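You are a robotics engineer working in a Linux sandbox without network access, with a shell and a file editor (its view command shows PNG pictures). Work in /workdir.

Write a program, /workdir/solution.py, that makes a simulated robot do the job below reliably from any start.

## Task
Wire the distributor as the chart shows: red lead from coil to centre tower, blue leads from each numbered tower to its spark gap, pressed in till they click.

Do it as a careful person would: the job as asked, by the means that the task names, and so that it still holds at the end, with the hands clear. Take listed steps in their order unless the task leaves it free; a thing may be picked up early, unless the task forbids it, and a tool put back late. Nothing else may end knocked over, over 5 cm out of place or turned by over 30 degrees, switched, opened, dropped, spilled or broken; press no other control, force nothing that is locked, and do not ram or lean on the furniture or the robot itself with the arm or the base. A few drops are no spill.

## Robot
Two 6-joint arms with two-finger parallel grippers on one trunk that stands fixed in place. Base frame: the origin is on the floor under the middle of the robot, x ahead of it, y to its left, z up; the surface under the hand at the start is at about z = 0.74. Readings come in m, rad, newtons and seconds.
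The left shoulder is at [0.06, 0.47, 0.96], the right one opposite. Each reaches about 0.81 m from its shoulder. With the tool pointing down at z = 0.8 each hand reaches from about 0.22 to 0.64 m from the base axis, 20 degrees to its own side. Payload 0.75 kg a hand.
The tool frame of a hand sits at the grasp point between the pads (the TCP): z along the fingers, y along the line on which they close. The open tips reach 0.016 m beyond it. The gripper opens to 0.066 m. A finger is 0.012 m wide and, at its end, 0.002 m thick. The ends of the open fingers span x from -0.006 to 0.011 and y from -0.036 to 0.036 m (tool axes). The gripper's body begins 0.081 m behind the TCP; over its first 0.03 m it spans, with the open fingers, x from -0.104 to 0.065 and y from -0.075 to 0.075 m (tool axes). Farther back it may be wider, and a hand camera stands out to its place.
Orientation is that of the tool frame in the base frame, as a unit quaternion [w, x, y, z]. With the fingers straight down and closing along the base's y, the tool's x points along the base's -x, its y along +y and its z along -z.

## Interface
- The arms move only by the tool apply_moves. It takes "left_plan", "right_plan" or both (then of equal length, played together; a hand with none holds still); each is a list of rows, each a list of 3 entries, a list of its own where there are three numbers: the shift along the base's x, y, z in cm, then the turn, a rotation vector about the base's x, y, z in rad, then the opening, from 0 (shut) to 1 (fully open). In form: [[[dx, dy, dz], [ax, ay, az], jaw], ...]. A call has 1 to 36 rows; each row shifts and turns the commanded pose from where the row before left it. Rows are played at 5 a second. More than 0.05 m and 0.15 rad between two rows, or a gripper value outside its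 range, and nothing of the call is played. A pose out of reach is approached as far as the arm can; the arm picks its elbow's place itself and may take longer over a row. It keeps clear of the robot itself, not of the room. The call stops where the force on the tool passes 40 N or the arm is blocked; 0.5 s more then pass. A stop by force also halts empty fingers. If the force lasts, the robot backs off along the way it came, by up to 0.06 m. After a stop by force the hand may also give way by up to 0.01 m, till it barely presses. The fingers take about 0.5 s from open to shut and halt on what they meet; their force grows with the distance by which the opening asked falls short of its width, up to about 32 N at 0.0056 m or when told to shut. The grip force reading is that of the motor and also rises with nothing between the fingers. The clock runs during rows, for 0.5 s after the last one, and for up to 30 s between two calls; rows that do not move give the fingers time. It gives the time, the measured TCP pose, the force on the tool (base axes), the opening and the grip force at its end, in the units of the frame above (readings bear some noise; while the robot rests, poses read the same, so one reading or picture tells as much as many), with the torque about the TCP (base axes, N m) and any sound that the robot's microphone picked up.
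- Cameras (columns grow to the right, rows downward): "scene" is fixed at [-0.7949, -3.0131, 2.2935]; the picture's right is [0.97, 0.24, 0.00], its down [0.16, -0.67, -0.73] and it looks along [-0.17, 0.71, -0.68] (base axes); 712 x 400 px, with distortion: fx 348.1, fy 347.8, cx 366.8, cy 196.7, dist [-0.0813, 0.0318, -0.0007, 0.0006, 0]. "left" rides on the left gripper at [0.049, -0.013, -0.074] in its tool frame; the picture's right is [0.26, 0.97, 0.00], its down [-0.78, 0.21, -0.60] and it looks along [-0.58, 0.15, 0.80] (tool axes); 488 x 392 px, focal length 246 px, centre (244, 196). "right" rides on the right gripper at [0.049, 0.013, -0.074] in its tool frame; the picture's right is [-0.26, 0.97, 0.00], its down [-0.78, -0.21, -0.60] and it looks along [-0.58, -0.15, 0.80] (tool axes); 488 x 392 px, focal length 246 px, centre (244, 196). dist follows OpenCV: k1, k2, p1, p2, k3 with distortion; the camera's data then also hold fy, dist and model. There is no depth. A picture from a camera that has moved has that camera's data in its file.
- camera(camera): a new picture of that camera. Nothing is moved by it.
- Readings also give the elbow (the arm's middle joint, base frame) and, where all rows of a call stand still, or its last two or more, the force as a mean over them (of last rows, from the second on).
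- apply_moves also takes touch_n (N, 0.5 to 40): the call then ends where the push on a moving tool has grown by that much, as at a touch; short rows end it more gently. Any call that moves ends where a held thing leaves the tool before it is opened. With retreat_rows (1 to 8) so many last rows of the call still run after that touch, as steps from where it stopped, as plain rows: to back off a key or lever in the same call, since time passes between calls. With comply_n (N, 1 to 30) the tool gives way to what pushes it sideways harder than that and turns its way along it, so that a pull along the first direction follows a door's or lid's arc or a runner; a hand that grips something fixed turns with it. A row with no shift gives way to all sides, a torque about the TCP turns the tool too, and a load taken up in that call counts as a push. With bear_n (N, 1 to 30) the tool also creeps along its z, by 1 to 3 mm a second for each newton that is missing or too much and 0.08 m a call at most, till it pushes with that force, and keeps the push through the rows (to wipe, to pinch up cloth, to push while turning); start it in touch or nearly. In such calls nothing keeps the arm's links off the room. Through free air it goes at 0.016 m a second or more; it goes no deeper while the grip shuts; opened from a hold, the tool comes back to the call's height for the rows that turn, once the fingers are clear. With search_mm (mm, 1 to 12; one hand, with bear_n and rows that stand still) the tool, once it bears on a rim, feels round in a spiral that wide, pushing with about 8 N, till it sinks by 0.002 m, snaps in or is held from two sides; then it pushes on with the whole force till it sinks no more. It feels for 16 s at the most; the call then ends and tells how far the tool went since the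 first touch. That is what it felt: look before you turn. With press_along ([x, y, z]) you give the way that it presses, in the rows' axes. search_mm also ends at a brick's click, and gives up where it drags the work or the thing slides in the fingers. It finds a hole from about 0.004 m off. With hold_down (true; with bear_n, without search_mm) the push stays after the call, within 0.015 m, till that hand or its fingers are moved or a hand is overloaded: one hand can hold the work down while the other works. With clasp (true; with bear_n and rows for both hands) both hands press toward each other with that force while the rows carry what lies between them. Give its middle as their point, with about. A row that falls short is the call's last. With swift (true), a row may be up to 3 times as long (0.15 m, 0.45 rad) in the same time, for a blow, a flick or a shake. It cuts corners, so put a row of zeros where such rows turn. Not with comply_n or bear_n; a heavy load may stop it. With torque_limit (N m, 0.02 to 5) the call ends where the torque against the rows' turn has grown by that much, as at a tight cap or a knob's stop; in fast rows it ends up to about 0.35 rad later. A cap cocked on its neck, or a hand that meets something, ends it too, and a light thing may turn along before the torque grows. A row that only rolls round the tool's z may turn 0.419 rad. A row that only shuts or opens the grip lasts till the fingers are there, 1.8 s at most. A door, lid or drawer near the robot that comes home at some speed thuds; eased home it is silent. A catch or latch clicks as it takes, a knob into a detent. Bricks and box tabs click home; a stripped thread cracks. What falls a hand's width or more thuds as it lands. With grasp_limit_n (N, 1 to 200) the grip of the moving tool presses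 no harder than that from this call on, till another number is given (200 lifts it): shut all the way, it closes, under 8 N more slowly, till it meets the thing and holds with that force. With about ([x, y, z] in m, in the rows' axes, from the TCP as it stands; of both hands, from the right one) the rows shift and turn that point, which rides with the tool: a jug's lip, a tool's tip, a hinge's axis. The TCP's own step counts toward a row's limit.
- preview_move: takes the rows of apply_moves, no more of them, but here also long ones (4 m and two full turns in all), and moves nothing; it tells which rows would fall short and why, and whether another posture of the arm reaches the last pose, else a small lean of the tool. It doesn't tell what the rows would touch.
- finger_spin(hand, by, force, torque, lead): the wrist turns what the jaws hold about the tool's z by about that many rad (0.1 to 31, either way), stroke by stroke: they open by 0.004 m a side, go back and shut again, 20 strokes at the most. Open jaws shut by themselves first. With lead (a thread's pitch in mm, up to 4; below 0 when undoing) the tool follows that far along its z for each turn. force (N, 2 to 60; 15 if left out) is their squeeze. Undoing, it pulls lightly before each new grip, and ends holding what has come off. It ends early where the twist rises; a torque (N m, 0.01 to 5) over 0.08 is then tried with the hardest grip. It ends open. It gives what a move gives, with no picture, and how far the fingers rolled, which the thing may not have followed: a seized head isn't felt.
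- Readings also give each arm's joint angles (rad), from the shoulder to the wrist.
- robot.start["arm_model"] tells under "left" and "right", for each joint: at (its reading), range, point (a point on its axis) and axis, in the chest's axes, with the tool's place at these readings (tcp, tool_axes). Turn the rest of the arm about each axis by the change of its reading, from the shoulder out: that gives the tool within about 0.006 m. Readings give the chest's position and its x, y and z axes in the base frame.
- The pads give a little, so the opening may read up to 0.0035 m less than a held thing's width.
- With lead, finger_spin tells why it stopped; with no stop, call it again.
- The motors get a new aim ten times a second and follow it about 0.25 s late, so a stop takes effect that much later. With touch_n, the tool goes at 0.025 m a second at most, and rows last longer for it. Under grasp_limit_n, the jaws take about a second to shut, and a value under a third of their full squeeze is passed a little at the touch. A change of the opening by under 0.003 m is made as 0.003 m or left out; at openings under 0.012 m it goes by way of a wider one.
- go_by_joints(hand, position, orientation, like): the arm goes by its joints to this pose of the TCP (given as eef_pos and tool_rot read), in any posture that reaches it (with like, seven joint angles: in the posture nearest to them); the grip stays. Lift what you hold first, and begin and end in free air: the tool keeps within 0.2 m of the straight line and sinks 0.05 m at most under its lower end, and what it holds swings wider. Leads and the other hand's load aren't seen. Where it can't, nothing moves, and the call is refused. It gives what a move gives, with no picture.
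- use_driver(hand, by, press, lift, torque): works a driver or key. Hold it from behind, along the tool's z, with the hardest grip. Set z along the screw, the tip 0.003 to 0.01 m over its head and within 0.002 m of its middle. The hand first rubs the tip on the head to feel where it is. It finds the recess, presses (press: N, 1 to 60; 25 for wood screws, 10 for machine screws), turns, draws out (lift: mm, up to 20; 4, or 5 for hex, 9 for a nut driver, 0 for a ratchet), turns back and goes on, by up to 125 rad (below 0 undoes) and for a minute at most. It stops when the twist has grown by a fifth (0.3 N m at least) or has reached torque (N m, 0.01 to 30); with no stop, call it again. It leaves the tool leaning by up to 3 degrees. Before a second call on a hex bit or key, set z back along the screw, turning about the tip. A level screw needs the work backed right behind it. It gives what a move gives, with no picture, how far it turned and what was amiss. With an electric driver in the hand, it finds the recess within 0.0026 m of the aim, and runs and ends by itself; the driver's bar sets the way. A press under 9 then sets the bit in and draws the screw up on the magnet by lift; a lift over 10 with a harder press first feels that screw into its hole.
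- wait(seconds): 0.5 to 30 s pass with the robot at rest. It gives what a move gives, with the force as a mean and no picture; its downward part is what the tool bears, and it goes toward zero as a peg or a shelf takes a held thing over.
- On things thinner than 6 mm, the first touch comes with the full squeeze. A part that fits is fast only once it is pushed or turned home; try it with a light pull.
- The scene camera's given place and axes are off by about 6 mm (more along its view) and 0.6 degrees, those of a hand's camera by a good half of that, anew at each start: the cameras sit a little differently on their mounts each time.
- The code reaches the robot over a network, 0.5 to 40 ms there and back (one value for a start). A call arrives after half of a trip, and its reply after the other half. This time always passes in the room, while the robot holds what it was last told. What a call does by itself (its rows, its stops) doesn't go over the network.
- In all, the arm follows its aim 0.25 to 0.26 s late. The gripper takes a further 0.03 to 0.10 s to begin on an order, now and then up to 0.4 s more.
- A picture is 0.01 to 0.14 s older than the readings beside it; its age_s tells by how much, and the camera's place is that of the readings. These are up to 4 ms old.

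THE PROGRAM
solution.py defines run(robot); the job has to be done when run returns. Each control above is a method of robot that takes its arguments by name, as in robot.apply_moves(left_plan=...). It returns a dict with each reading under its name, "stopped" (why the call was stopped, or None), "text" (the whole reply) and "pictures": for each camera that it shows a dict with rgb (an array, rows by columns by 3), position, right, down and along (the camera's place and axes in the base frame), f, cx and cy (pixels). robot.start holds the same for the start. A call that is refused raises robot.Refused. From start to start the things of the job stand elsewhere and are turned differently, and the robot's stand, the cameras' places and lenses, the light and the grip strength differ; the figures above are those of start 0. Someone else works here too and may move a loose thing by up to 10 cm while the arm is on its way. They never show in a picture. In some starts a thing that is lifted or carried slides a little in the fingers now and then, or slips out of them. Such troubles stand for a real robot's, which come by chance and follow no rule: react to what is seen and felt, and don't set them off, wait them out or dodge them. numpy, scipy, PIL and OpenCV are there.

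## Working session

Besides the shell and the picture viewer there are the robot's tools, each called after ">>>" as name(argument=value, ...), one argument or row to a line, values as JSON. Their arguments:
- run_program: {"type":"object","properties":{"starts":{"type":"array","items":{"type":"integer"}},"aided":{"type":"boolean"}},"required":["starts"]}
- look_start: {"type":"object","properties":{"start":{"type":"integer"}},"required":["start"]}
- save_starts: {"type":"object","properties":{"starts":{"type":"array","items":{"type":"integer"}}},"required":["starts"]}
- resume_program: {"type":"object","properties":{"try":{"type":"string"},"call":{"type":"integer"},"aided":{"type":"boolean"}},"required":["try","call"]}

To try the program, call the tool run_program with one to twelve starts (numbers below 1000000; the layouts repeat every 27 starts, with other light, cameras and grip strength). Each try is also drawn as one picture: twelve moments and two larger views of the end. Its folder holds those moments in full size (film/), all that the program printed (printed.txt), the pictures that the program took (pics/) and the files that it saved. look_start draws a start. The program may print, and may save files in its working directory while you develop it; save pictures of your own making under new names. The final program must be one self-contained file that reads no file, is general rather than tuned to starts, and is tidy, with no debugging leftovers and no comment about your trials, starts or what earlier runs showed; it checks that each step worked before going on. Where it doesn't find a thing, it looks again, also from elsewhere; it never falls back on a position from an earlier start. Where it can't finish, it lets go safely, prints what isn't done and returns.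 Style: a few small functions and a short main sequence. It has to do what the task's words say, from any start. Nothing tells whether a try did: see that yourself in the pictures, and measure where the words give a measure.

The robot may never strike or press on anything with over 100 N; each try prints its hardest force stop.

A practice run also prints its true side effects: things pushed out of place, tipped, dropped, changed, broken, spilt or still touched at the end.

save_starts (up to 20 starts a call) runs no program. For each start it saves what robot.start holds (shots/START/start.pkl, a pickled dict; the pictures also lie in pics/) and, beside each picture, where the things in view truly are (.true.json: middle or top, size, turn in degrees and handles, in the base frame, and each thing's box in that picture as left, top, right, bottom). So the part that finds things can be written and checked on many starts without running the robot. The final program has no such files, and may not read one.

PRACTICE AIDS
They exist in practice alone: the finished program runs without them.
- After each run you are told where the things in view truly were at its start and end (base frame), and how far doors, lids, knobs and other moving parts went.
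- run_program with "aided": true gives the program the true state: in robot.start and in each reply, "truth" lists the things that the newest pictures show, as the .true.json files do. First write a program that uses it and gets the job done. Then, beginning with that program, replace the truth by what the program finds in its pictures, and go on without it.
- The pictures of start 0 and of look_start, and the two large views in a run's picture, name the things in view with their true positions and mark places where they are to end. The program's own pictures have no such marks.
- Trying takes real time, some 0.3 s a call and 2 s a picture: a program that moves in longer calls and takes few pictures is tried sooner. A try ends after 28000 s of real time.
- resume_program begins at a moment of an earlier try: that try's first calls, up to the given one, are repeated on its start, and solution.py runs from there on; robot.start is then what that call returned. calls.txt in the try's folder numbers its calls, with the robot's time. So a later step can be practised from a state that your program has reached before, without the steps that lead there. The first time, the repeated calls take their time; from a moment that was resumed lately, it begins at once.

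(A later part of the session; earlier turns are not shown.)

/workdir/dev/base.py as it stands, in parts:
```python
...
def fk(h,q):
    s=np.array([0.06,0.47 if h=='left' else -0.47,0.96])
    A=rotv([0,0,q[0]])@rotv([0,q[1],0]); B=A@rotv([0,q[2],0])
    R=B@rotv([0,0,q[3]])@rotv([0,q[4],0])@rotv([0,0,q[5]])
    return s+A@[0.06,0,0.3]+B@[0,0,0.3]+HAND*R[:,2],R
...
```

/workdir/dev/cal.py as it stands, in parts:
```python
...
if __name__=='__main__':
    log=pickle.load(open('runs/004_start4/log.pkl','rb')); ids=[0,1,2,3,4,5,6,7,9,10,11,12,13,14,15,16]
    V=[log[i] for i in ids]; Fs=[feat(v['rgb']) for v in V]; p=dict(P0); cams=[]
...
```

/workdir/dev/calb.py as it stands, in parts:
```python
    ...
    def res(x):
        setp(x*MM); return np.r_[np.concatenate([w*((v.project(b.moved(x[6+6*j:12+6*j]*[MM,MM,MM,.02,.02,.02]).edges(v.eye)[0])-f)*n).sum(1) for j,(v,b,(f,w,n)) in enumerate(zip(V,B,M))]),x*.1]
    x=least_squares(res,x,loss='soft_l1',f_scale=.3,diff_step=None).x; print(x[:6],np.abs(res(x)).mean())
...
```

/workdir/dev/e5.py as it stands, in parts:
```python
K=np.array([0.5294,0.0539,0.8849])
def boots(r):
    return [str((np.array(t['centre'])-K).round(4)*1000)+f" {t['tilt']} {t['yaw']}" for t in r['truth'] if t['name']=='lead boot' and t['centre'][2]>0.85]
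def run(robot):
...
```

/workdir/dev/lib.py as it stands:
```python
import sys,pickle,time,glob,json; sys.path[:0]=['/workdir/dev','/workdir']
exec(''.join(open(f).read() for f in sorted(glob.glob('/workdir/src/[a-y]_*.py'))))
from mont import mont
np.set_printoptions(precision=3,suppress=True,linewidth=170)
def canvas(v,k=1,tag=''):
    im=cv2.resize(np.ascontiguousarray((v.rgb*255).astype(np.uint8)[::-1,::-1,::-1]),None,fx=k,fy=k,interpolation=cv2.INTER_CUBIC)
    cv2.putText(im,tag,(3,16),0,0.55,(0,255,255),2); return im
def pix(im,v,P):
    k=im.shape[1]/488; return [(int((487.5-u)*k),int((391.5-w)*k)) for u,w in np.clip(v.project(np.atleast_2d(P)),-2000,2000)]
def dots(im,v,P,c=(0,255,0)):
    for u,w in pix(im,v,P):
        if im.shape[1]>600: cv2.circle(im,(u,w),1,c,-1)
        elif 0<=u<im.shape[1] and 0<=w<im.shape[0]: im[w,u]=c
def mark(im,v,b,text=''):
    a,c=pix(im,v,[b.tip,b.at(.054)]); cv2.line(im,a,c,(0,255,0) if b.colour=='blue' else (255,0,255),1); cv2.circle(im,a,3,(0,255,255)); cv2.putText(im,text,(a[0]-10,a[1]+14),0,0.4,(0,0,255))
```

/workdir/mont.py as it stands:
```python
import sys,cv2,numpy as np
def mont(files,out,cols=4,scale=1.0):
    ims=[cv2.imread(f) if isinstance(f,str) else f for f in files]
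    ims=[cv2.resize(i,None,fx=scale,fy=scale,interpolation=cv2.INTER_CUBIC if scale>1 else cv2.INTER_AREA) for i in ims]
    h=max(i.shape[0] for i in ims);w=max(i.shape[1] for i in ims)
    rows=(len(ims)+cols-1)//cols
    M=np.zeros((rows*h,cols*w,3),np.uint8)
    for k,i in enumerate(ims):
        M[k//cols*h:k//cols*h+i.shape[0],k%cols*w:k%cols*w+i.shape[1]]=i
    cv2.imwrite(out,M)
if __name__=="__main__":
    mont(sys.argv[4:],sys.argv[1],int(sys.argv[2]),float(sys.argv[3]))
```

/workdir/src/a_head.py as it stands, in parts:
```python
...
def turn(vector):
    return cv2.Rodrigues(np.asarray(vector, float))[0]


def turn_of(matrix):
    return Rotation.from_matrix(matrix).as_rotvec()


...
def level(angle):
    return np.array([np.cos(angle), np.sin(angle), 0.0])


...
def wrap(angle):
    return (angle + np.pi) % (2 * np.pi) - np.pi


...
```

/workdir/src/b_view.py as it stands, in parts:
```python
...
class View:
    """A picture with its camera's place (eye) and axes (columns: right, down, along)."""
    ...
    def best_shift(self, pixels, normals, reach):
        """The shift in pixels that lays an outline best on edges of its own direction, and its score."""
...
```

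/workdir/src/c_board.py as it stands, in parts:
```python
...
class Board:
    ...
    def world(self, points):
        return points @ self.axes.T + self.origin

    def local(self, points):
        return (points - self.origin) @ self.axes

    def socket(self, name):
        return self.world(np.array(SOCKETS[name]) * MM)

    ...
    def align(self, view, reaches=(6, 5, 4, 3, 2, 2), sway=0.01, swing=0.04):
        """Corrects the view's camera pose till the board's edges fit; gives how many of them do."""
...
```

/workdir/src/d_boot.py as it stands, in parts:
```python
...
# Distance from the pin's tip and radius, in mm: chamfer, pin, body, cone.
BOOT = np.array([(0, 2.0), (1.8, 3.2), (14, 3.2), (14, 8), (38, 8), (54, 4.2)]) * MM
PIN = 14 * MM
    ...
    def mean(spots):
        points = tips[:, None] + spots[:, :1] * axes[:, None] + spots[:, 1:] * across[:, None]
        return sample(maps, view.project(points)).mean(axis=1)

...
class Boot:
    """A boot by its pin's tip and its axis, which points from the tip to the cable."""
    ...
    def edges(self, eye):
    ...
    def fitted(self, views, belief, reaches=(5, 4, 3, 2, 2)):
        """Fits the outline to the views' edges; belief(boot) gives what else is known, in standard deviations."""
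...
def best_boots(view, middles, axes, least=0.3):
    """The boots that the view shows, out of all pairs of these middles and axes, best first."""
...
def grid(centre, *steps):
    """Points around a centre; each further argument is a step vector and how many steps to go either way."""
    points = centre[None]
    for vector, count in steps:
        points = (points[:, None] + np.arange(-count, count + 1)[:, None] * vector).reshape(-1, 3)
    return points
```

```bash
cd /workdir && sed -i 's/enumerate(zip(V,B,M))\]),x\*.1\]/enumerate(zip(V,B,M))]),x*.1,x[9::6]*2,x[10::6]*2]/; s/loss=.soft_l1.,f_scale=.3,//' dev/calb.py && python dev/calb.py | tail -14
```

```text
[-0.995 -0.191  0.01   0.472  0.34  -0.146] 0.1980584672891125
[-2.057 -0.126 -0.006  0.846  0.468 -0.112] 0.1774448684858909
[-3.335  0.461 -0.005  1.345  0.966  0.039] 0.164215191894968
[-4.516  0.637 -0.018  1.585  0.946  0.068] 0.145545595423716
[[ 0.    -2.516]
 [ 2.437  3.182]
 [15.585  3.182]
 [15.585  8.   ]
 [38.946  8.   ]
 [54.     4.268]]
[0.324 0.175 0.752] [0.958 0.286 0.005] [-0.041 -0.006  0.11 ] [-0.793  0.015 -0.61 ]
[0.323 0.175 0.751] [0.959 0.282 0.014] [ 0.006 -0.003  0.05 ] [-0.776  0.025 -0.63 ]
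[0.323 0.174 0.75 ] [0.96  0.281 0.009] [ 0.026 -0.002  0.025] [-0.782  0.022 -0.623]
[0.323 0.176 0.75 ] [0.966 0.259 0.011] [ 0.026 -0.001  0.024] [-0.781  0.001 -0.625]
```

```bash
cd /workdir && sed -i 's/\[(0, 2.0), (1.8, 3.2)/[(0, 1.6), (1.8, 3.2)/' src/d_boot.py && cat > dev/t_table.py <<'EOF'
from lib import *
def job(s):
    d=pickle.load(open(f'shots/{s}/start.pkl','rb')); out=[]
    for h in ('left','right'):
        v=View(d['pictures'][h]); t=time.time()
        bs=best_boots(v,grid(np.array([.4,0,.75]),(EX*.003,100),(EY*.003,220)),[level(a) for a in np.arange(0,360,10)*DEG],0.25)
        im=canvas(v,2,f'{s}{h[0]} {time.time()-t:.1f}')
        for b in bs:
            f=b.fitted([v],lambda c:[c.axis[2]/.05,(c.tip[2]-.748)/.02],(3,2,2)); mark(im,v,f,f'{b.score*100:.0f}/{f.agree*100:.0f}')
        out.append(im)
    return out
if __name__=='__main__':
    from multiprocessing import Pool
    cv2.setNumThreads(1)
    R=Pool(2).map(job,[int(a) for a in sys.argv[1:]]); mont([i[150:] for r in R for i in r],'pics/a.png',3,0.66)
EOF
time OMP_NUM_THREADS=1 python dev/t_table.py 0 1 2 6 7 10
```

```text
real	0m14.097s
user	0m24.036s
sys	0m2.243s
```

View /workdir/pics/a.png

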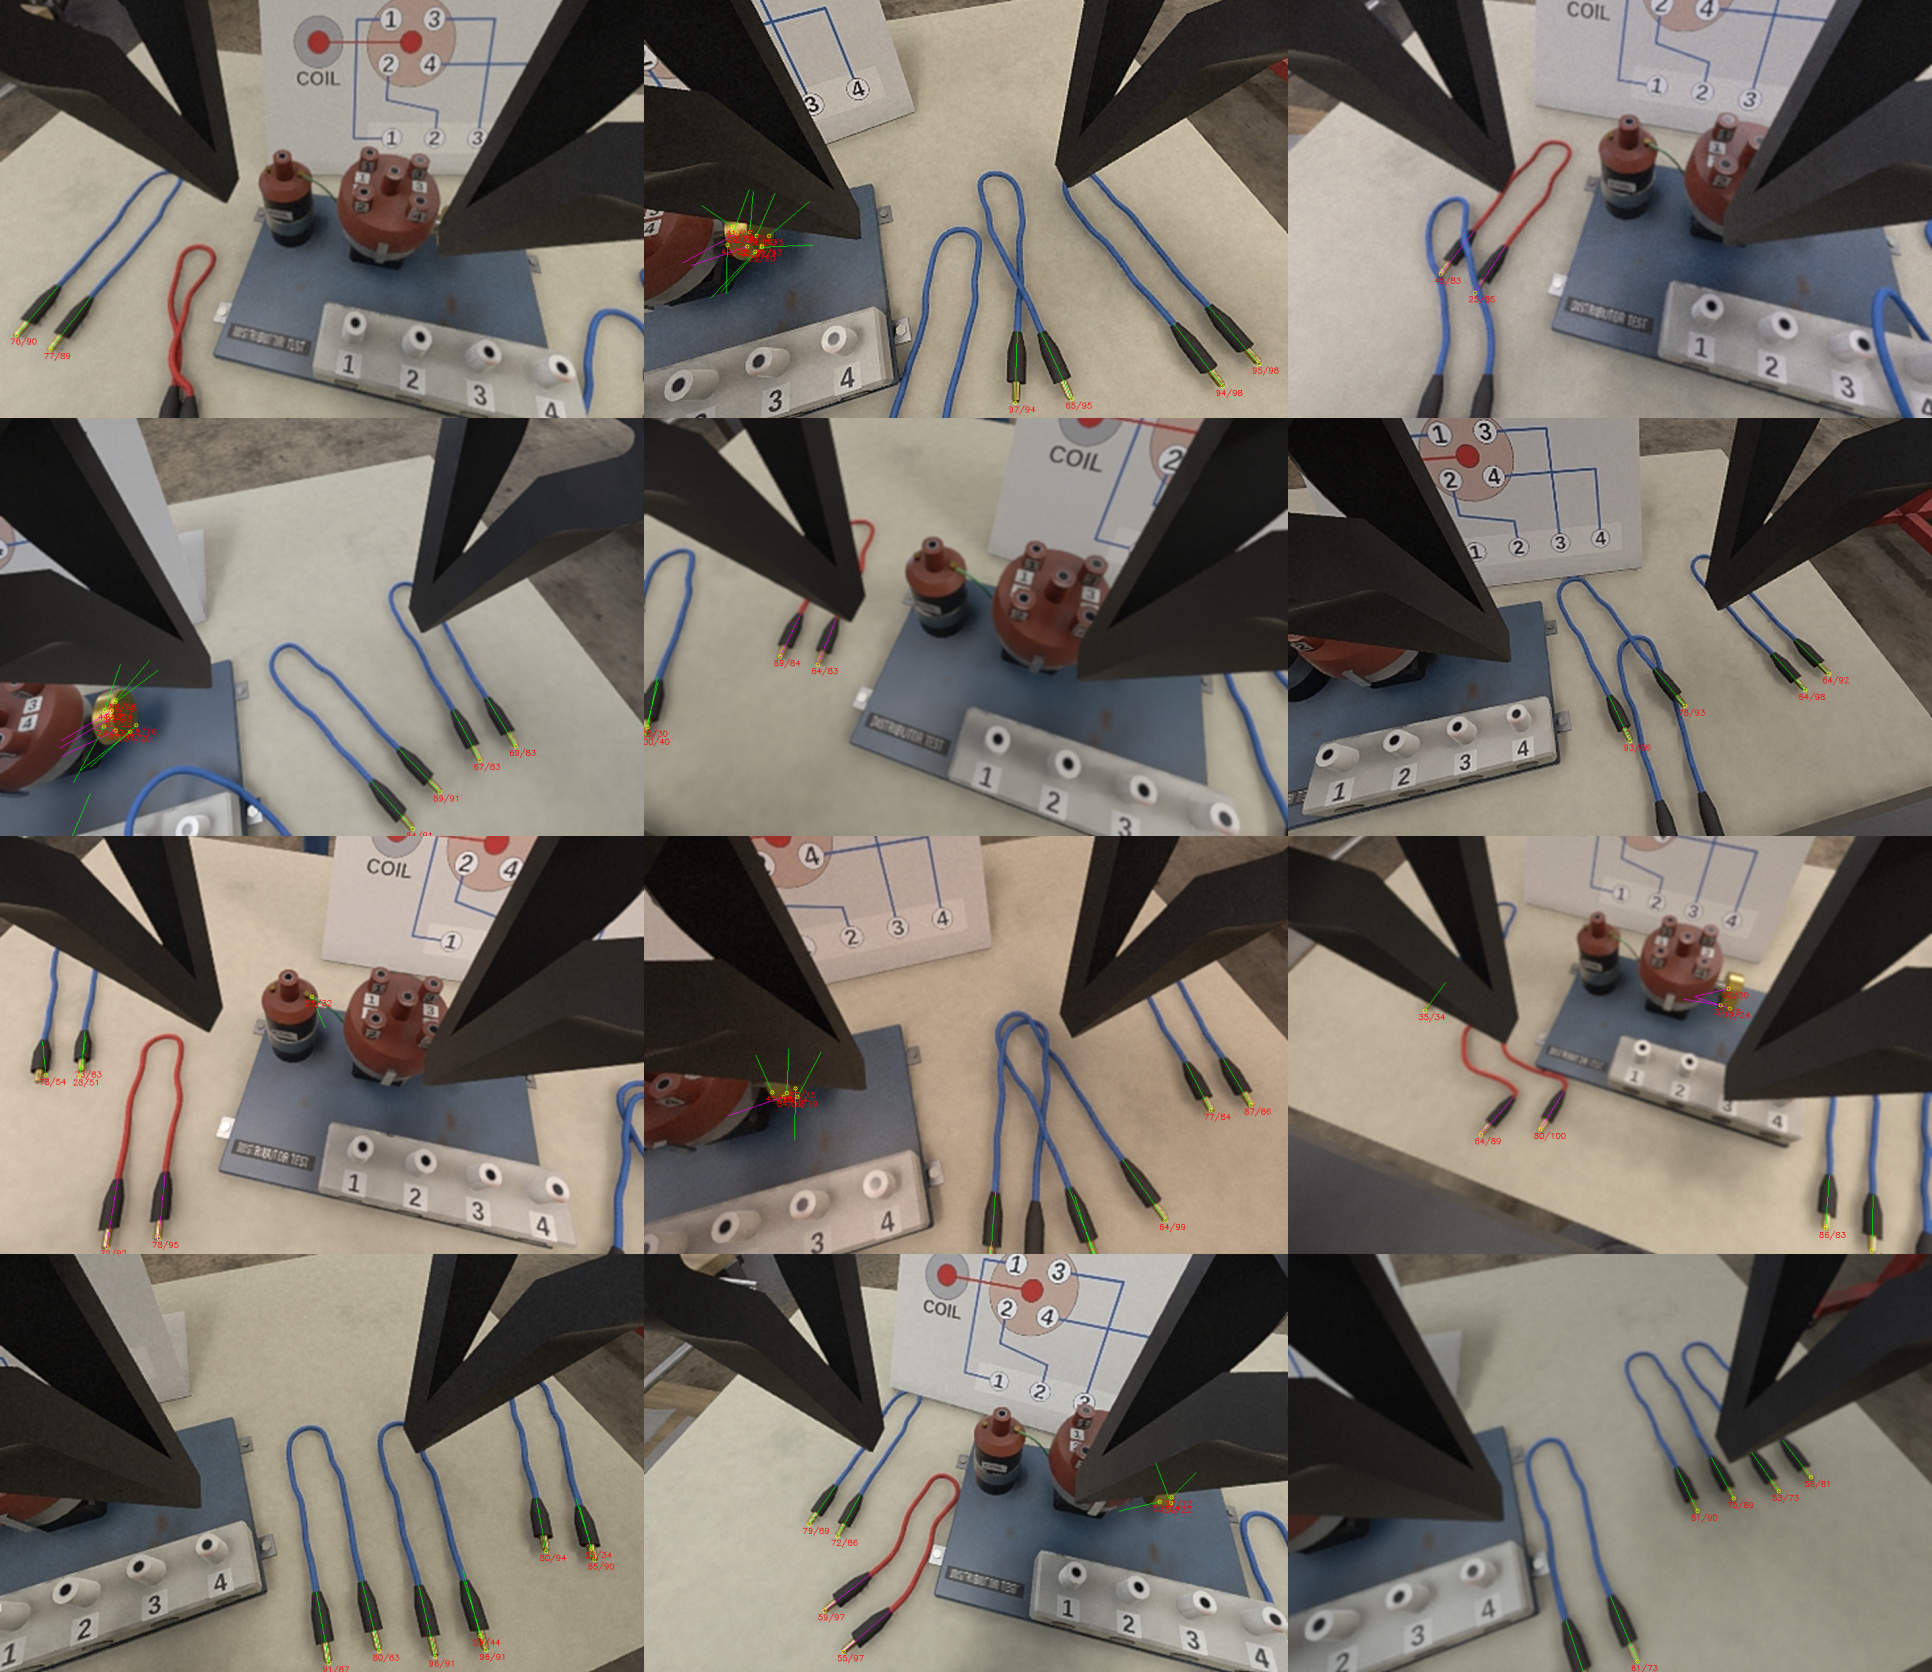

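```bash
cd /workdir && cat > dev/t_cal.py <<'EOF'
from lib import *
import base
log=pickle.load(open('runs/004_start4/log.pkl','rb'))
B=Board(.481,-.064,0); O=[]
for i in [0,1,2,3,4,5,6,7,9,10,11,12,13,14,15,16]:
    l=log[i]; v=View(l); e0,R0=v.eye,v.axes
    _,px,n=B.edges(v); (du,dv),s=v.best_shift(px,n,25); v.axes=v.axes@turn(np.array([dv,-du,0])/v.f); a=B.align(v)
    q=np.array(l['q'])[[0,1,3,4,5,6]]*([-1,1,1,-1,1,-1] if l['h']=='left' else 1)
    p,R=base.fk(l['h'],q); print(i,round(a),(p-l['p'])/MM,turn_of(R@l['R'].T)/DEG,q)
    O.append((l['h'],q,R.T@(e0-p),R.T@R0,B.local(v.eye),v.axes))
for mode in (0,1,2):
  def res(x):
    b=Board(*x[:3]); o=[]
    for h,q,ce,cR,e,A in O:
        k=x[3:15] if h=='left' else x[15:27]; p,R=base.fk(h,q+k[:6]*(mode>0))
        o+=[(b.world(e)-p-R@(ce+k[6:9]))/MM,turn_of(b.axes@A@(R@turn(k[9:])@cR).T)/DEG*5]
    s=[.04]*6+([.002]*3+[.004]*3 if mode==1 else [.01]*3+[.05]*3)
    return np.r_[np.concatenate(o),x[3:]/(s+s)]
  x=least_squares(res,np.r_[.48,-.06,np.zeros(25)]).x; r=res(x)[:-24].reshape(-1,6); print(mode,x[:3],'rms',np.sqrt((r**2).mean(0))/[1,1,1,5,5,5]); print(x[3:].reshape(2,12)/([DEG]*6+[MM]*3+[DEG]*3))
EOF
python dev/t_cal.py
```

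```text
0 350 [ 0.3141 -0.0414 -0.5216] [-0.0466 -0.0012 -0.067 ] [-0.859  0.714  0.806 -0.136  1.744 -0.871]
1 541 [0.7688 0.0351 0.0587] [ 0.0274 -0.0106  0.0386] [-0.86   0.808  0.714 -0.003  1.632 -0.335]
2 410 [-0.2347 -0.1601 -1.1526] [ 0.1167  0.1271 -0.0071] [-0.859  1.042  0.248 -0.007  1.892 -0.12 ]
3 566 [ 0.2453 -0.5337 -0.153 ] [-0.0572 -0.0066 -0.0477] [-0.761  0.602  1.094 -0.108  1.311  0.658]
4 337 [ 0.7187 -0.4151 -0.4705] [-0.0847 -0.0353 -0.0277] [-0.967  0.386  1.677  0.469  0.696 -0.918]
5 276 [ 0.2706 -0.2997 -0.3692] [-0.0781  0.0698  0.0024] [-1.07   0.562  1.47   0.368  0.974 -1.258]
6 289 [-0.0882 -0.4482 -0.0041] [ 0.0504  0.0473 -0.1189] [-1.318  0.553  1.74   1.126  0.976 -2.054]
7 512 [ 0.2973 -0.6755 -0.2961] [-0.013  -0.0195 -0.0787] [-0.862  0.098  2.086  0.14   0.105 -0.173]
9 472 [-0.058   0.4723 -0.4693] [-0.0181  0.1274  0.0404] [0.859 0.721 0.787 0.131 1.747 0.878]
10 601 [-0.5023  0.2264 -0.6933] [-0.1104  0.0363  0.1268] [0.859 0.791 0.721 0.002 1.632 0.333]
11 455 [ 0.0905  0.0871 -0.2024] [ 0.0039 -0.0018  0.0928] [0.857 1.038 0.265 0.002 1.885 0.115]
12 377 [ 0.0695  0.2284 -0.9571] [-0.1128  0.0674  0.0849] [ 0.759  0.599  1.096  0.113  1.307 -0.663]
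13 417 [ 0.3155  0.5089 -0.2419] [ 0.0403 -0.0224  0.0641] [ 0.972  0.391  1.676 -0.482  0.698  0.929]
14 378 [ 0.3384  0.0781 -0.7404] [-0.0331  0.0172  0.0165] [ 1.07   0.565  1.468 -0.374  0.972  1.265]
15 416 [ 0.7291 -0.0329 -0.7179] [-0.131   0.0675  0.0967] [ 1.319  0.55   1.742 -1.129  0.97   2.059]
16 392 [-0.2821  0.7709 -0.6133] [-0.0814 -0.0371  0.0702] [ 0.819  0.089  2.091  0.553  0.12  -0.574]
0 [ 0.4807 -0.0648 -0.0038] rms [1.1086 0.9114 1.2143 0.3382 0.6691 0.2553]
[[ 0.      0.     -0.      0.     -0.      0.      0.3422  3.4458  2.4646 -0.6403  0.4994  1.5907]
 [-0.     -0.      0.     -0.     -0.      0.     -1.1519  4.6453  1.3302 -0.2446 -0.4838  1.9837]]
1 [ 0.482  -0.0622  0.0017] rms [0.608  0.5776 0.7535 0.1213 0.225  0.0712]
[[ 0.4303  0.5958 -0.5086 -0.0231  1.1952  1.6744  0.5972  0.4727 -0.3077 -0.0893 -0.2724  0.0106]
 [ 0.1341 -0.1249  0.2669  0.1853 -0.8143  1.8004 -2.3823  2.6131  1.7921  0.0151 -0.1649 -0.0175]]
2 [ 0.4819 -0.062   0.0017] rms [0.6363 0.5716 0.7307 0.1179 0.2232 0.0681]
[[ 0.4333  0.5908 -0.4814 -0.0424  1.2081  0.6544  0.8749  1.4616 -0.3962 -0.0911 -0.3298  1.0365]
 [ 0.1386 -0.1678  0.3214  0.1985 -0.8144  0.8372 -2.8409  3.7052  2.0075  0.0214 -0.1932  0.9444]]
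```

```bash
cd /workdir && cat dev/e4.py | head -30; for s in 4 5 6; do echo start $s; cut -c1-150 runs/008_start$s/printed.txt | head -34; done | head -75
```

```text
def run(robot):
    out=[]
    L=Arm(robot,'left');Rr=Arm(robot,'right')
    for A,p,R in ((L,[0.50,0.056,0.97],toolR(-15,-52)),(L,[0.42,0.0,0.89],toolR(-50,-35)),(L,[0.33,0.3,0.82],toolR(0,30))):
        q=ik(A.h,p,R)
        r=robot.go_by_joints(hand=A.h,position=list(p),orientation=list(np.roll(Rot.from_matrix(R).as_quat(),1)),like=list(np.insert(q*[-1,1,1,-1,1,-1],2,0)))
        A.take(r); print([l for l in r['text'].split('\n') if not l.startswith(('left_','right_','chest'))])
        print('q',q,joints(A)-q,A.p-p)
        cur=fk(A.h,q)
        seq=list(np.arange(1,7))+list(np.arange(5,-7,-1))+list(np.arange(-5,7))+list(np.arange(5,-1,-1))
        for k in seq:
            qc=q+k*0.004*np.array([1,1,-1,1.5,1.5,1.5]); n=fk(A.h,qc)
            A.rows([[list((n[0]-cur[0])*100),list(logr(n[1]@cur[1].T)),1]]); cur=n
            out.append((qc,joints(A),ik(A.h,A.p,A.R),A.p,A.F,A.r['left_wrist_torque']))
    pickle.dump(out,open('fr.pkl','wb'))
start 4
['time: 2.3']
q [-0.914   0.4755  1.4569  0.9332  0.6375 -1.2655] [-0.002   0.0375 -0.0009 -0.0042  0.0015  0.0015] [-0.002  -0.0006 -0.0225]
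['time: 30.2']
q [-0.9278  0.5482  1.4743  0.0649  0.5098 -0.1019] [ 0.0028  0.0088 -0.0033 -0.0039  0.0102  0.0059] [-0.0005  0.0022 -0.0042]
['time: 58.2']
q [-0.4307  0.4718  1.8593 -0.2184  1.2999 -0.3194] [-0.0003  0.0312 -0.0023  0.0024 -0.0099  0.0034] [-0.0014  0.0015 -0.0099]
start 5
['time: 1.8']
q [-0.914   0.4755  1.4569  0.9332  0.6375 -1.2655] [ 0.003   0.0075 -0.0009 -0.0082  0.0065  0.0005] [ 0.0002  0.0023 -0.0044]
['time: 29.7']
q [-0.9278  0.5482  1.4743  0.0649  0.5098 -0.1019] [ 0.0028  0.0108 -0.0013  0.0071  0.0072 -0.0031] [ 0.0009  0.003  -0.0055]
['time: 57.8']
q [-0.4307  0.4718  1.8593 -0.2184  1.2999 -0.3194] [-0.0043  0.0312 -0.0043  0.0054 -0.0069  0.0014] [-0.002   0.0007 -0.0095]
start 6
['time: 1.8']
q [-0.914   0.4755  1.4569  0.9332  0.6375 -1.2655] [ 0.003   0.0095  0.0021 -0.0132  0.0085  0.0055] [-0.0005  0.0035 -0.0078]
['time: 30.8']
q [-0.9278  0.5482  1.4743  0.0649  0.5098 -0.1019] [ 0.0008  0.0108 -0.0043  0.0121  0.0122 -0.0111] [ 0.0002  0.0024 -0.0053]
['time: 59.2', 'stops so far: 1, the hardest at 44 N', 'stopped (left hand): the force on the tool passed its limit at 44 N (the readings are from aft
q [-0.4307  0.4718  1.8593 -0.2184  1.2999 -0.3194] [-0.4753  0.0672 -0.3443  0.2114 -0.6909  0.3074] [ 0.0768 -0.2733  0.0501]
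   !! left None ['stops so far: 1, the hardest at 44 N']
   !! left None ['stops so far: 1, the hardest at 44 N']
   !! left None ['stops so far: 1, the hardest at 44 N']
   !! left None ['stops so far: 1, the hardest at 44 N']
   !! left None ['stops so far: 1, the hardest at 44 N']
   !! left None ['stops so far: 1, the hardest at 44 N']
   !! left None ['stops so far: 1, the hardest at 44 N']
   !! left None ['stops so far: 1, the hardest at 44 N']
   !! left None ['stops so far: 1, the hardest at 44 N']
   !! left None ['stops so far: 1, the hardest at 44 N']
   !! left None ['stops so far: 1, the hardest at 44 N']
   !! left None ['stops so far: 1, the hardest at 44 N']
   !! left None ['stops so far: 1, the hardest at 44 N']
   !! left None ['stops so far: 1, the hardest at 44 N']
   !! left None ['stops so far: 1, the hardest at 44 N']
   !! left None ['stops so far: 1, the hardest at 44 N']
   !! left None ['stops so far: 1, the hardest at 44 N']
   !! left None ['stops so far: 1, the hardest at 44 N']
   !! left None ['stops so far: 1, the hardest at 44 N']
   !! left None ['stops so far: 1, the hardest at 44 N']
   !! left None ['stops so far: 1, the hardest at 44 N']
   !! left None ['stops so far: 1, the hardest at 44 N']
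   !! left None ['stops so far: 1, the hardest at 44 N']
   !! left None ['stops so far: 1, the hardest at 44 N']
   !! left None ['stops so far: 1, the hardest at 44 N']
   !! left None ['stops so far: 1, the hardest at 44 N']
   !! left None ['stops so far: 1, the hardest at 44 N']
   !! left None ['stops so far: 1, the hardest at 44 N']
```

```bash
cd /workdir && python - <<'EOF'
import pickle,numpy as np
np.set_printoptions(precision=1,suppress=True,linewidth=200)
for s in (4,5):
    o=pickle.load(open(f'runs/008_start{s}/fr.pkl','rb'))
    for k in (0,1):
        d=o[36*k:36*k+36]; q0=d[0][0]
        for j in range(3):
            print(s,k,j,'err',((np.array([x[2][j] for x in d])-np.array([x[0][j] for x in d]))*1000).round().astype(int))
EOF
```

```text
4 0 0 err [ 0 -4 -3 -4  0 -4  1  2  3  4  2  2  2  3  1  6  3  5  0 -4 -2 -4 -2  0 -4 -2 -1  0 -3 -2  2  2  3  4  4  5]
4 0 1 err [30 27 22 19 14 11 15 18 22 26 30 34 31 30 31 32 34 33 29 24 20 17 13 10 12  8 10  7  8  3 10 15 19 23 27 31]
4 0 2 err [10 13 18 11 12 11  7  4  2 11 11  6  7  7  9  6  3  0  4  9 14 15 17 14 11 14 11 15 15 20 14  9  5  2 -4  0]
4 1 0 err [-3 -1 -2  0 -3 -5  0  1  3  1  4  1  3  5  4  1  0  2 -2 -4 -1 -3 -5 -4 -2 -6 -4 -6 -4 -5  1  4  3  5  5  5]
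4 1 1 err [ 3  5  7  6  8  8 12 16 20 24 28 32 36 37 37 36 38 35 32 27 22 19 15 11  7  3  7  6  5  6 10 14 19 22 27 30]
4 1 2 err [ 8 12 15 18 17 18 13  9  6  3  2  1 -3  2 -2  1 -2  4  7 13 15 13 12 16 20 25 13 11 14 14  7  2 -2  4 -3  5]
5 0 0 err [-2 -4 -1 -4 -1 -3  2  4  2  3  1  4  3  7  3  2  4  4  0 -4 -3 -1 -5 -2 -1 -4 -4 -4 -2 -5  0  3  3  4  2  2]
5 0 1 err [ 5  7  5  6  7  4  9 14 17 22 25 30 33 35 35 38 35 33 30 27 22 18 15 10  7  6  5  7  5  6  9 14 18 21 25 29]
5 0 2 err [ 6 10 16 17 14 18 10  5  4  0  4  2  6  4  2 -1  3  5  8 12 17 15 18 13 15 17 20 16 15 19 16  9  5  1  0  0]
5 1 0 err [-1 -1 -1 -2 -3 -1  2  4  3  4  3  5  1  3  3  3  2  2 -3 -4 -2 -4 -4 -3 -3 -1 -3 -2 -5 -5 -1  2  4  4  5  3]
5 1 1 err [ 5  6  4  3  5  9 12 16 20 25 29 32 35 40 38 36 39 35 31 28 24 20 15 12  9  6  7  6  6  7 11 15 19 23 26 32]
5 1 2 err [ 5  8 14 20 20 11 10  4  1 -3 -5  0 -1 -6 -1 -1 -4  6 10 12 14 14 14 12 13 16 12 14 16 16 11  9  3  1 -1 -9]
```

```bash
cd /workdir && cat > dev/t_close.py <<'EOF'
from lib import *
log=pickle.load(open('runs/010_start4/log.pkl','rb'))
B=Board(.481,-.064,0); K=B.socket('coil'); ims=[]
fix=turn(np.array([1.9,0,-.7])*DEG)
for l in log:
    v=View(l); R=l['R']; cam=(R.T@(v.eye-l['p']),R.T@v.axes)
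    v.axes=fix@v.axes; v.eye=v.eye+np.array([2,3,-3])*MM
    _,px,n=B.edges(v); (du,dv),s=v.best_shift(px,n,25); v.eye=v.eye-v.axes@np.array([du,dv,0])*.1/v.f
    a=B.align(v,(5,4,3,2,2),.003,.01)
    Rt=v.axes@cam[1].T; pt=v.eye-Rt@cam[0]
    b=Boot(pt+Rt@np.array([.025,0,.025]),Rt@np.array([-.78,0,-.62]))
    b=b.fitted([v],lambda c:[(c.at(.027)-pt)@Rt[:,1]/.003,c.axis@Rt[:,1]/.03,c.axis@Rt@[.62,0,-.78]/.04])
    d=b.tip-v.eye; hit=v.eye+d*(K[2]-v.eye[2])/d[2]
    T=[t for t in l['truth'] if t['name']=='lead boot' and t['centre'][2]>.885][0]
    print(f"{l['tag']:16s}",round(a),round(b.agree,2),'tip-K',((b.tip-K)/MM).round(1),'mid',((b.at(.027)-K)/MM).round(1),'true',((T['centre']-K)/MM).round(1),'plane',((hit-K)/MM).round(1)[:2],'intool',(Rt.T@(b.tip-pt)/MM).round(1),(b.axis/DEG).round(1)[:2])
    im=canvas(v,3); dots(im,v,B.edges(v)[0]); dots(im,v,b.edges(v.eye)[0],(255,255,0)); ims.append(im[420:,450:])
mont([ims[i] for i in (1,2,6,14)],'pics/a.png',2,.9)
EOF
python dev/t_close.py
```

```text
a                112 0.8 tip-K [-0.3  5.1  4.5] mid [-0.3  4.2 31.5] true [ 1.5  5.  31. ] plane [9.9 3.9] intool [24.  -1.  24.9] [-0.1 -1.9]
hover [0, 0]     138 0.81 tip-K [-2.1  0.4  4.1] mid [-2.4 -0.4 31.1] true [-0.5 -0.  31. ] plane [ 7.3 -0.8] intool [24.2 -1.4 24.5] [-0.6 -1.8]
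down [0, 0]      121 0.7 tip-K [-1.7  0.4 -3.2] mid [-2.  -0.7 23.8] true [ 0.5 -0.  24. ] plane [-8.9  1.3] intool [23.9 -1.1 24.6] [-0.7 -2.3]
hover [1.5, 0]   128 0.81 tip-K [-0.6  0.1  4.4] mid [-0.9 -0.7 31.4] true [ 1.5 -0.  31. ] plane [ 9.5 -1.2] intool [24.2 -0.7 24.7] [-0.7 -1.7]
down [1.5, 0]    117 0.68 tip-K [-1.8  0.3 -3.8] mid [-1.8 -0.9 23.2] true [ 0.5 -0.  23. ] plane [-10.2   1.4] intool [24.  -1.1 24.7] [-0.1 -2.5]
hover [-1.5, 0]  141 0.77 tip-K [-3.4 -1.8  3.5] mid [-3.7 -2.6 30.4] true [-1.5 -2.  30. ] plane [ 4.4 -2.9] intool [24.3 -1.3 24.8] [-0.5 -1.7]
down [-1.5, 0]   144 0.79 tip-K [-3.6 -2.1  0.4] mid [-3.8 -3.3 27.4] true [-1.5 -3.  27. ] plane [-2.8 -2.2] intool [23.9 -0.9 24.6] [-0.4 -2.6]
hover [0, 1.5]   133 0.78 tip-K [-2.1  1.6  4.2] mid [-2.2  0.6 31.2] true [-0.5  1.  31. ] plane [7.3 0.4] intool [24.1 -1.  25. ] [-0.1 -2.2]
down [0, 1.5]    124 0.68 tip-K [-1.5  0.3 -2.2] mid [-1.8 -0.7 24.8] true [ 0.5 -0.  25. ] plane [-6.5  0.9] intool [23.9 -0.9 24.9] [-0.5 -2.1]
hover [0, -1.5]  138 0.8 tip-K [-1.9 -1.4  5.2] mid [-2.2 -2.2 32.2] true [-0.5 -2.  32. ] plane [10. -3.] intool [24.1 -1.  24.3] [-0.7 -1.7]
down [0, -1.5]   140 0.77 tip-K [-2.5 -1.1 -0.1] mid [-2.9 -2.1 26.9] true [-0.5 -1.  27. ] plane [-2.8 -1.1] intool [24.  -1.  24.8] [-0.9 -2.1]
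hover [3, 0]     121 0.81 tip-K [1.8 0.7 2.2] mid [ 1.6 -0.3 29.2] true [ 3.5 -0.  29. ] plane [6.8 0. ] intool [24.1 -1.3 24.8] [-0.4 -2. ]
down [3, 0]      117 0.78 tip-K [1.4 2.2 0.4] mid [ 1.5  1.  27.4] true [ 3.5  2.  27. ] plane [2.3 2.1] intool [24.5 -1.1 23.8] [ 0.2 -2.6]
hover [-3, 0]    148 0.79 tip-K [-4.6  1.6  3.2] mid [-4.7  0.5 30.2] true [-2.5  1.  30. ] plane [2.6 0.6] intool [24.1 -1.2 24.7] [-0.2 -2.2]
down [-3, 0]     143 0.82 tip-K [-5.2  1.2  0.4] mid [-5.2 -0.2 27.4] true [-2.5 -0.  27. ] plane [-4.3  1. ] intool [24.3 -1.  24.6] [-0.  -2.8]
hover [0, 3]     130 0.79 tip-K [-2.  2.  4.] mid [-2.2  0.9 31. ] true [ 0.5  1.  30. ] plane [7.1 0.9] intool [24.2 -1.1 24.6] [-0.4 -2.3]
down [0, 3]      126 0.71 tip-K [-1.6  0.3 -3.2] mid [-1.7 -0.8 23.8] true [ 0.5 -0.  24. ] plane [-8.6  1.3] intool [24.2 -1.2 24.6] [-0.3 -2.5]
hover [0, -3]    124 0.82 tip-K [-1.  -3.3  8.7] mid [-1.4 -4.  35.7] true [ 0.5 -3.  36. ] plane [19.2 -6.1] intool [24.3 -1.  24.2] [-0.8 -1.5]
down [0, -3]     133 0.8 tip-K [-1.2 -3.2  0.3] mid [-1.4 -4.3 27.3] true [ 0.5 -4.  27. ] plane [-0.6 -3.3] intool [24.1 -1.3 24.5] [-0.3 -2.3]
```

View /workdir/pics/a.png

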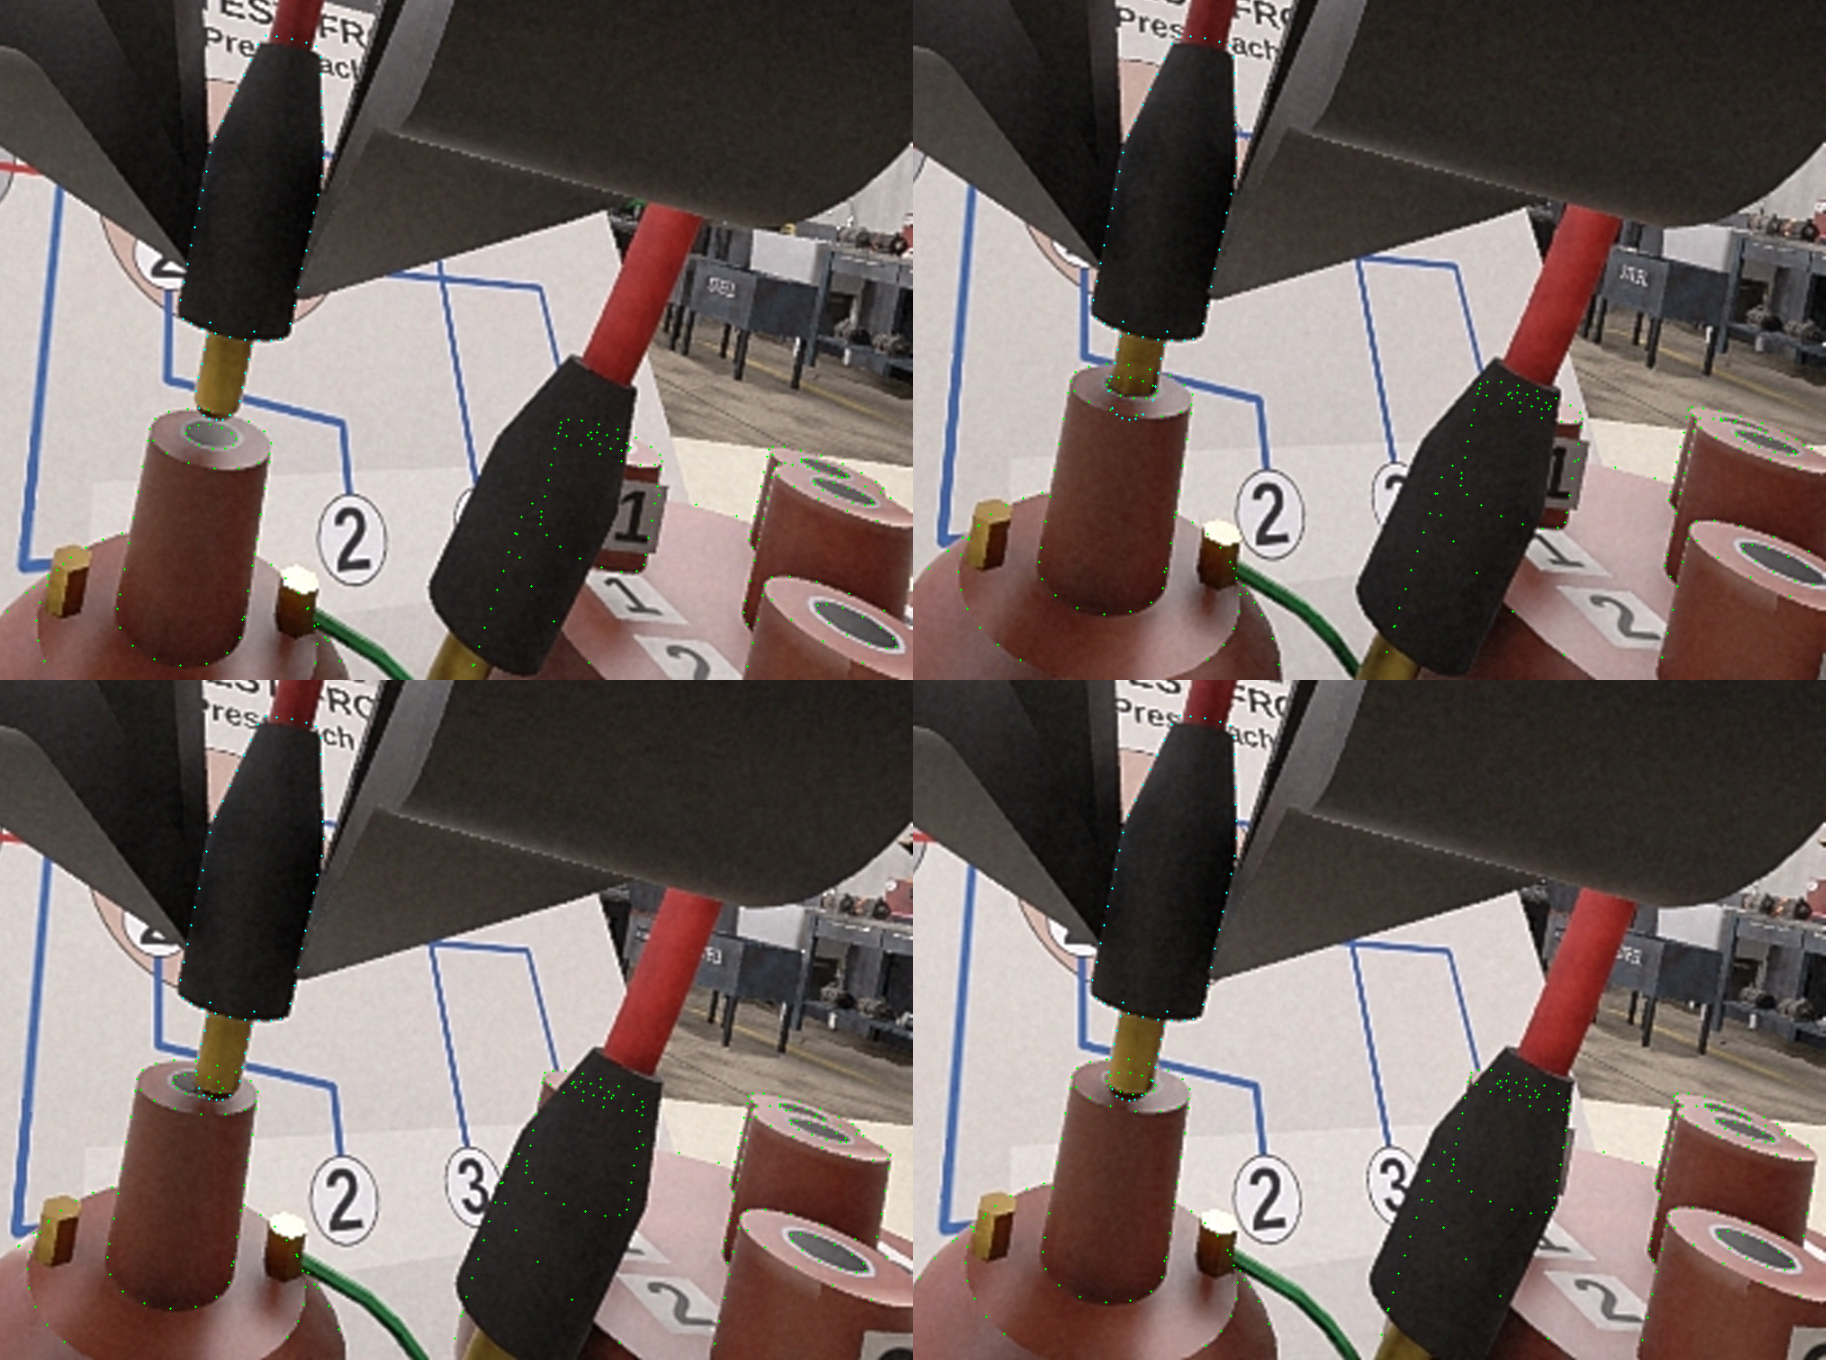

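```bash
cd /workdir && cat > dev/stats.py <<'EOF'
from lib import *
R=pickle.load(open('dev/boards.pkl','rb'))
out={}
for s in range(27):
    a,e,Rm,eye,yaw,o,err,t=R[s][0]; o=eye-e
    T=[]
    for f in glob.glob(f'shots/{s}/pics/*.true.json'):
        j=json.load(open(f)); j=j if isinstance(j,list) else j.get('things',j)
        for t in j:
            c=t.get('centre') or t.get('middle')
            if not any(np.allclose(c,u.get('centre') or u.get('middle')) for u in T): T.append(t)
    ch=[t for t in T if 'chart' in t['name']][0]; bs=sorted([t for t in T if t['name']=='lead boot'],key=lambda t:-t['centre'][1])
    out[s]=(o,ch,bs)
    print(s,o[:2].round(2),'ch',((ch['centre']-o)[:2]*100).round(),ch['yaw']+90,'|',' '.join(f"({t['centre'][0]*100:.0f},{t['centre'][1]*100:.0f},{wrap((t['yaw']+90)*DEG)/DEG:.0f}{'^' if t['centre'][2]>.7505 else ''})" for t in bs))
pickle.dump(out,open('dev/layouts.pkl','wb'))
EOF
python dev/stats.py
```

```text
0 [0.44 0.04] ch [25. -1.] 11.0 | (33,40,-5) (33,35,-5) (28,21,17) (27,19,23) (32,-23,157) (31,-26,-176) (28,-39,11) (28,-43,12)
1 [ 0.43 -0.02] ch [27.  8.] 0.0 | (38,27,-11) (37,23,-11) (25,22,14) (26,18,15) (34,-32,29) (36,-36,29) (38,-42,3) (38,-47,3)
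2 [0.38 0.08] ch [ 25. -11.] -2.0 | (22,49,32) (25,45,32) (36,36,10) (36,32,10) (31,-15,13) (20,-17,1) (20,-21,-1) (33,-21,23^) (32,-37,16) (33,-41,16)
3 [ 0.43 -0.07] ch [25. 11.] 4.0 | (36,32,-2) (36,27,-2) (39,19,-38) (37,16,-38) (28,-18,34) (26,-33,7) (27,-37,7) (32,-52,-18) (30,-56,-18)Traceback (most recent call last):
  File "/workdir/dev/stats.py", line 12, in <module>
    ch=[t for t in T if 'chart' in t['name']][0]; bs=sorted([t for t in T if t['name']=='lead boot'],key=lambda t:-t['centre'][1])
       ~~~~~~~~~~~~~~~~~~~~~~~~~~~~~~~~~~~~~~^^^
IndexError: list index out of range
```

```bash
cd /workdir && sed -i "s/ch=\[t for t in T if 'chart' in t\['name'\]\]\[0\]/ch=([t for t in T if 'chart' in t['name']]+[dict(centre=o*np.nan,yaw=0)])[0]/" dev/stats.py && python dev/stats.py | tail -23
```

```text
4 [ 0.48 -0.07] ch [nan nan] 90 | (34,30,6) (35,26,6) (35,19,15) (36,14,15) (38,-28,-20) (37,-32,-20) (37,-38,-10) (36,-43,-10) (44,-48,-3) (43,-52,-3)
5 [0.48 0.04] ch [nan nan] 90 | (31,42,21) (33,38,21) (29,27,14) (30,23,14) (33,-15,-4) (33,-20,-4) (36,-27,-12) (35,-31,-12) (32,-35,-1) (32,-40,-1)
6 [0.39 0.08] ch [29. -9.] 1.0 | (35,49,29) (37,45,29) (23,33,19) (24,29,19) (27,-12,-22) (25,-16,-23) (25,-20,0) (26,-27,13) (33,-38,-8) (32,-42,-8)
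7 [0.43 0.08] ch [nan nan] 90 | (38,43,4) (39,39,4) (26,26,-18) (28,20,-9) (29,-12,-6) (28,-16,-6) (27,-21,-12) (26,-25,-12) (30,-36,-29) (28,-40,-29)
8 [0.48 0.14] ch [ 28. -13.] -6.0 | (31,52,-21) (30,48,-21) (36,35,-26) (34,31,-24) (35,-1,151) (34,-4,176) (37,-16,13) (38,-20,13) (42,-27,33) (44,-31,33)
9 [0.38 0.14] ch [nan nan] 90 | (37,52,-37) (35,48,-37) (20,28,8) (22,-4,13) (24,-18,19) (25,-22,19) (31,-32,-18) (29,-36,-18)
10 [0.44 0.14] ch [23. 10.] -8.0 | (40,46,-9) (39,42,-5) (31,38,-38) (29,35,-37) (29,-5,6) (30,-9,6) (39,-20,-1) (39,-25,-1) (38,-30,1) (38,-34,1)
11 [0.44 0.08] ch [ 24. -11.] 8.0 | (26,43,3) (27,38,3) (28,27,10) (29,22,11) (29,-10,23) (31,-15,23) (28,-22,-22) (26,-27,-22) (37,-37,-15) (36,-41,-15)
12 [0.47 0.03] ch [nan nan] 90 | (37,39,-6) (36,35,-6) (44,28,-29) (42,24,-29) (32,-8,-2) (32,-13,-2) (31,-23,-13) (30,-27,-13) (37,-34,-26) (35,-38,-26)
13 [0.38 0.04] ch [25.  7.] 17.0 | (29,39,-1) (29,34,-1) (28,-17,28) (30,-21,28) (28,-27,23) (20,-27,8) (30,-31,23) (21,-32,7)
14 [0.38 0.04] ch [27. 10.] 11.0 | (28,39,32) (22,23,33) (24,19,33) (32,-18,33) (35,-21,33) (29,-27,17) (34,-37,40^)
15 [0.43 0.08] ch [26.  5.] 1.0 | (31,46,-5) (31,42,-5) (28,27,-19) (27,23,-19) (30,-14,31) (32,-18,31) (40,-21,6) (40,-25,6) (27,-27,-25) (25,-31,-25)
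16 [0.43 0.09] ch [27. -3.] -19.0 | (37,47,23) (39,43,23) (24,34,12) (25,30,11) (28,-6,29) (30,-11,35) (36,-23,-6) (36,-27,-6) (33,-35,0) (33,-40,0)
17 [ 0.42 -0.02] ch [28.  9.] 3.0 | (36,31,9) (37,27,9) (24,22,1) (24,17,1) (28,-21,17) (30,-25,17) (26,-31,-4) (26,-35,-4) (28,-42,-21) (26,-47,-21)
18 [ 0.38 -0.06] ch [26.  4.] 19.0 | (22,31,-10) (21,27,-10) (22,19,3) (22,14,3) (26,-52,-5) (26,-56,-5)
19 [ 0.43 -0.06] ch [24.  7.] 4.0 | (40,34,-36) (38,30,-35) (29,13,-19) (28,9,-17) (43,-29,-21) (43,-29,-38^) (36,-38,5) (37,-43,9) (38,-50,25) (40,-54,25)
20 [0.43 0.03] ch [30. -1.] 8.0 | (39,41,-5) (39,37,-5) (25,18,-11) (24,14,-10) (33,-28,7) (34,-33,7) (30,-42,30) (32,-46,30)
21 [ 0.49 -0.06] ch [nan nan] 90 | (42,35,-19) (41,31,-19) (29,18,26) (31,14,26) (45,-30,-21) (32,-31,-18) (43,-34,-21) (31,-35,-18) (42,-52,0) (42,-56,0)
22 [0.49 0.03] ch [nan nan] 90 | (45,38,-9) (44,34,-9) (43,29,6) (44,24,6) (30,-12,18) (31,-17,13) (32,-21,9) (33,-25,9) (47,-37,-30) (45,-41,-30)
23 [ 0.44 -0.01] ch [26. -7.] -3.0 | (26,35,-31) (24,31,-31) (29,17,-31) (26,13,-33) (26,-20,-28) (24,-23,-29) (27,-35,140) (26,-37,168) (33,-48,31) (34,-51,31)
24 [ 0.39 -0.05] ch [29. -9.] -10.0 | (23,24,-1) (23,20,-1) (20,13,16) (21,8,16) (24,-25,-2) (24,-30,-2) (27,-36,-18) (26,-40,-18) (27,-46,-7) (26,-51,-7)
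25 [ 0.48 -0.06] ch [nan nan] 90 | (38,33,19) (40,28,19) (27,9,-25) (33,2,3) (34,-22,22) (36,-25,25) (34,-35,-8) (33,-39,-8) (37,-47,-21) (35,-51,-21)
26 [0.38 0.08] ch [ 25. -11.] -12.0 | (23,47,-9) (22,43,-9) (27,34,17) (28,30,17) (20,-13,12) (21,-17,13) (28,-23,-29) (26,-27,-31) (30,-34,-5) (29,-37,-7)
```

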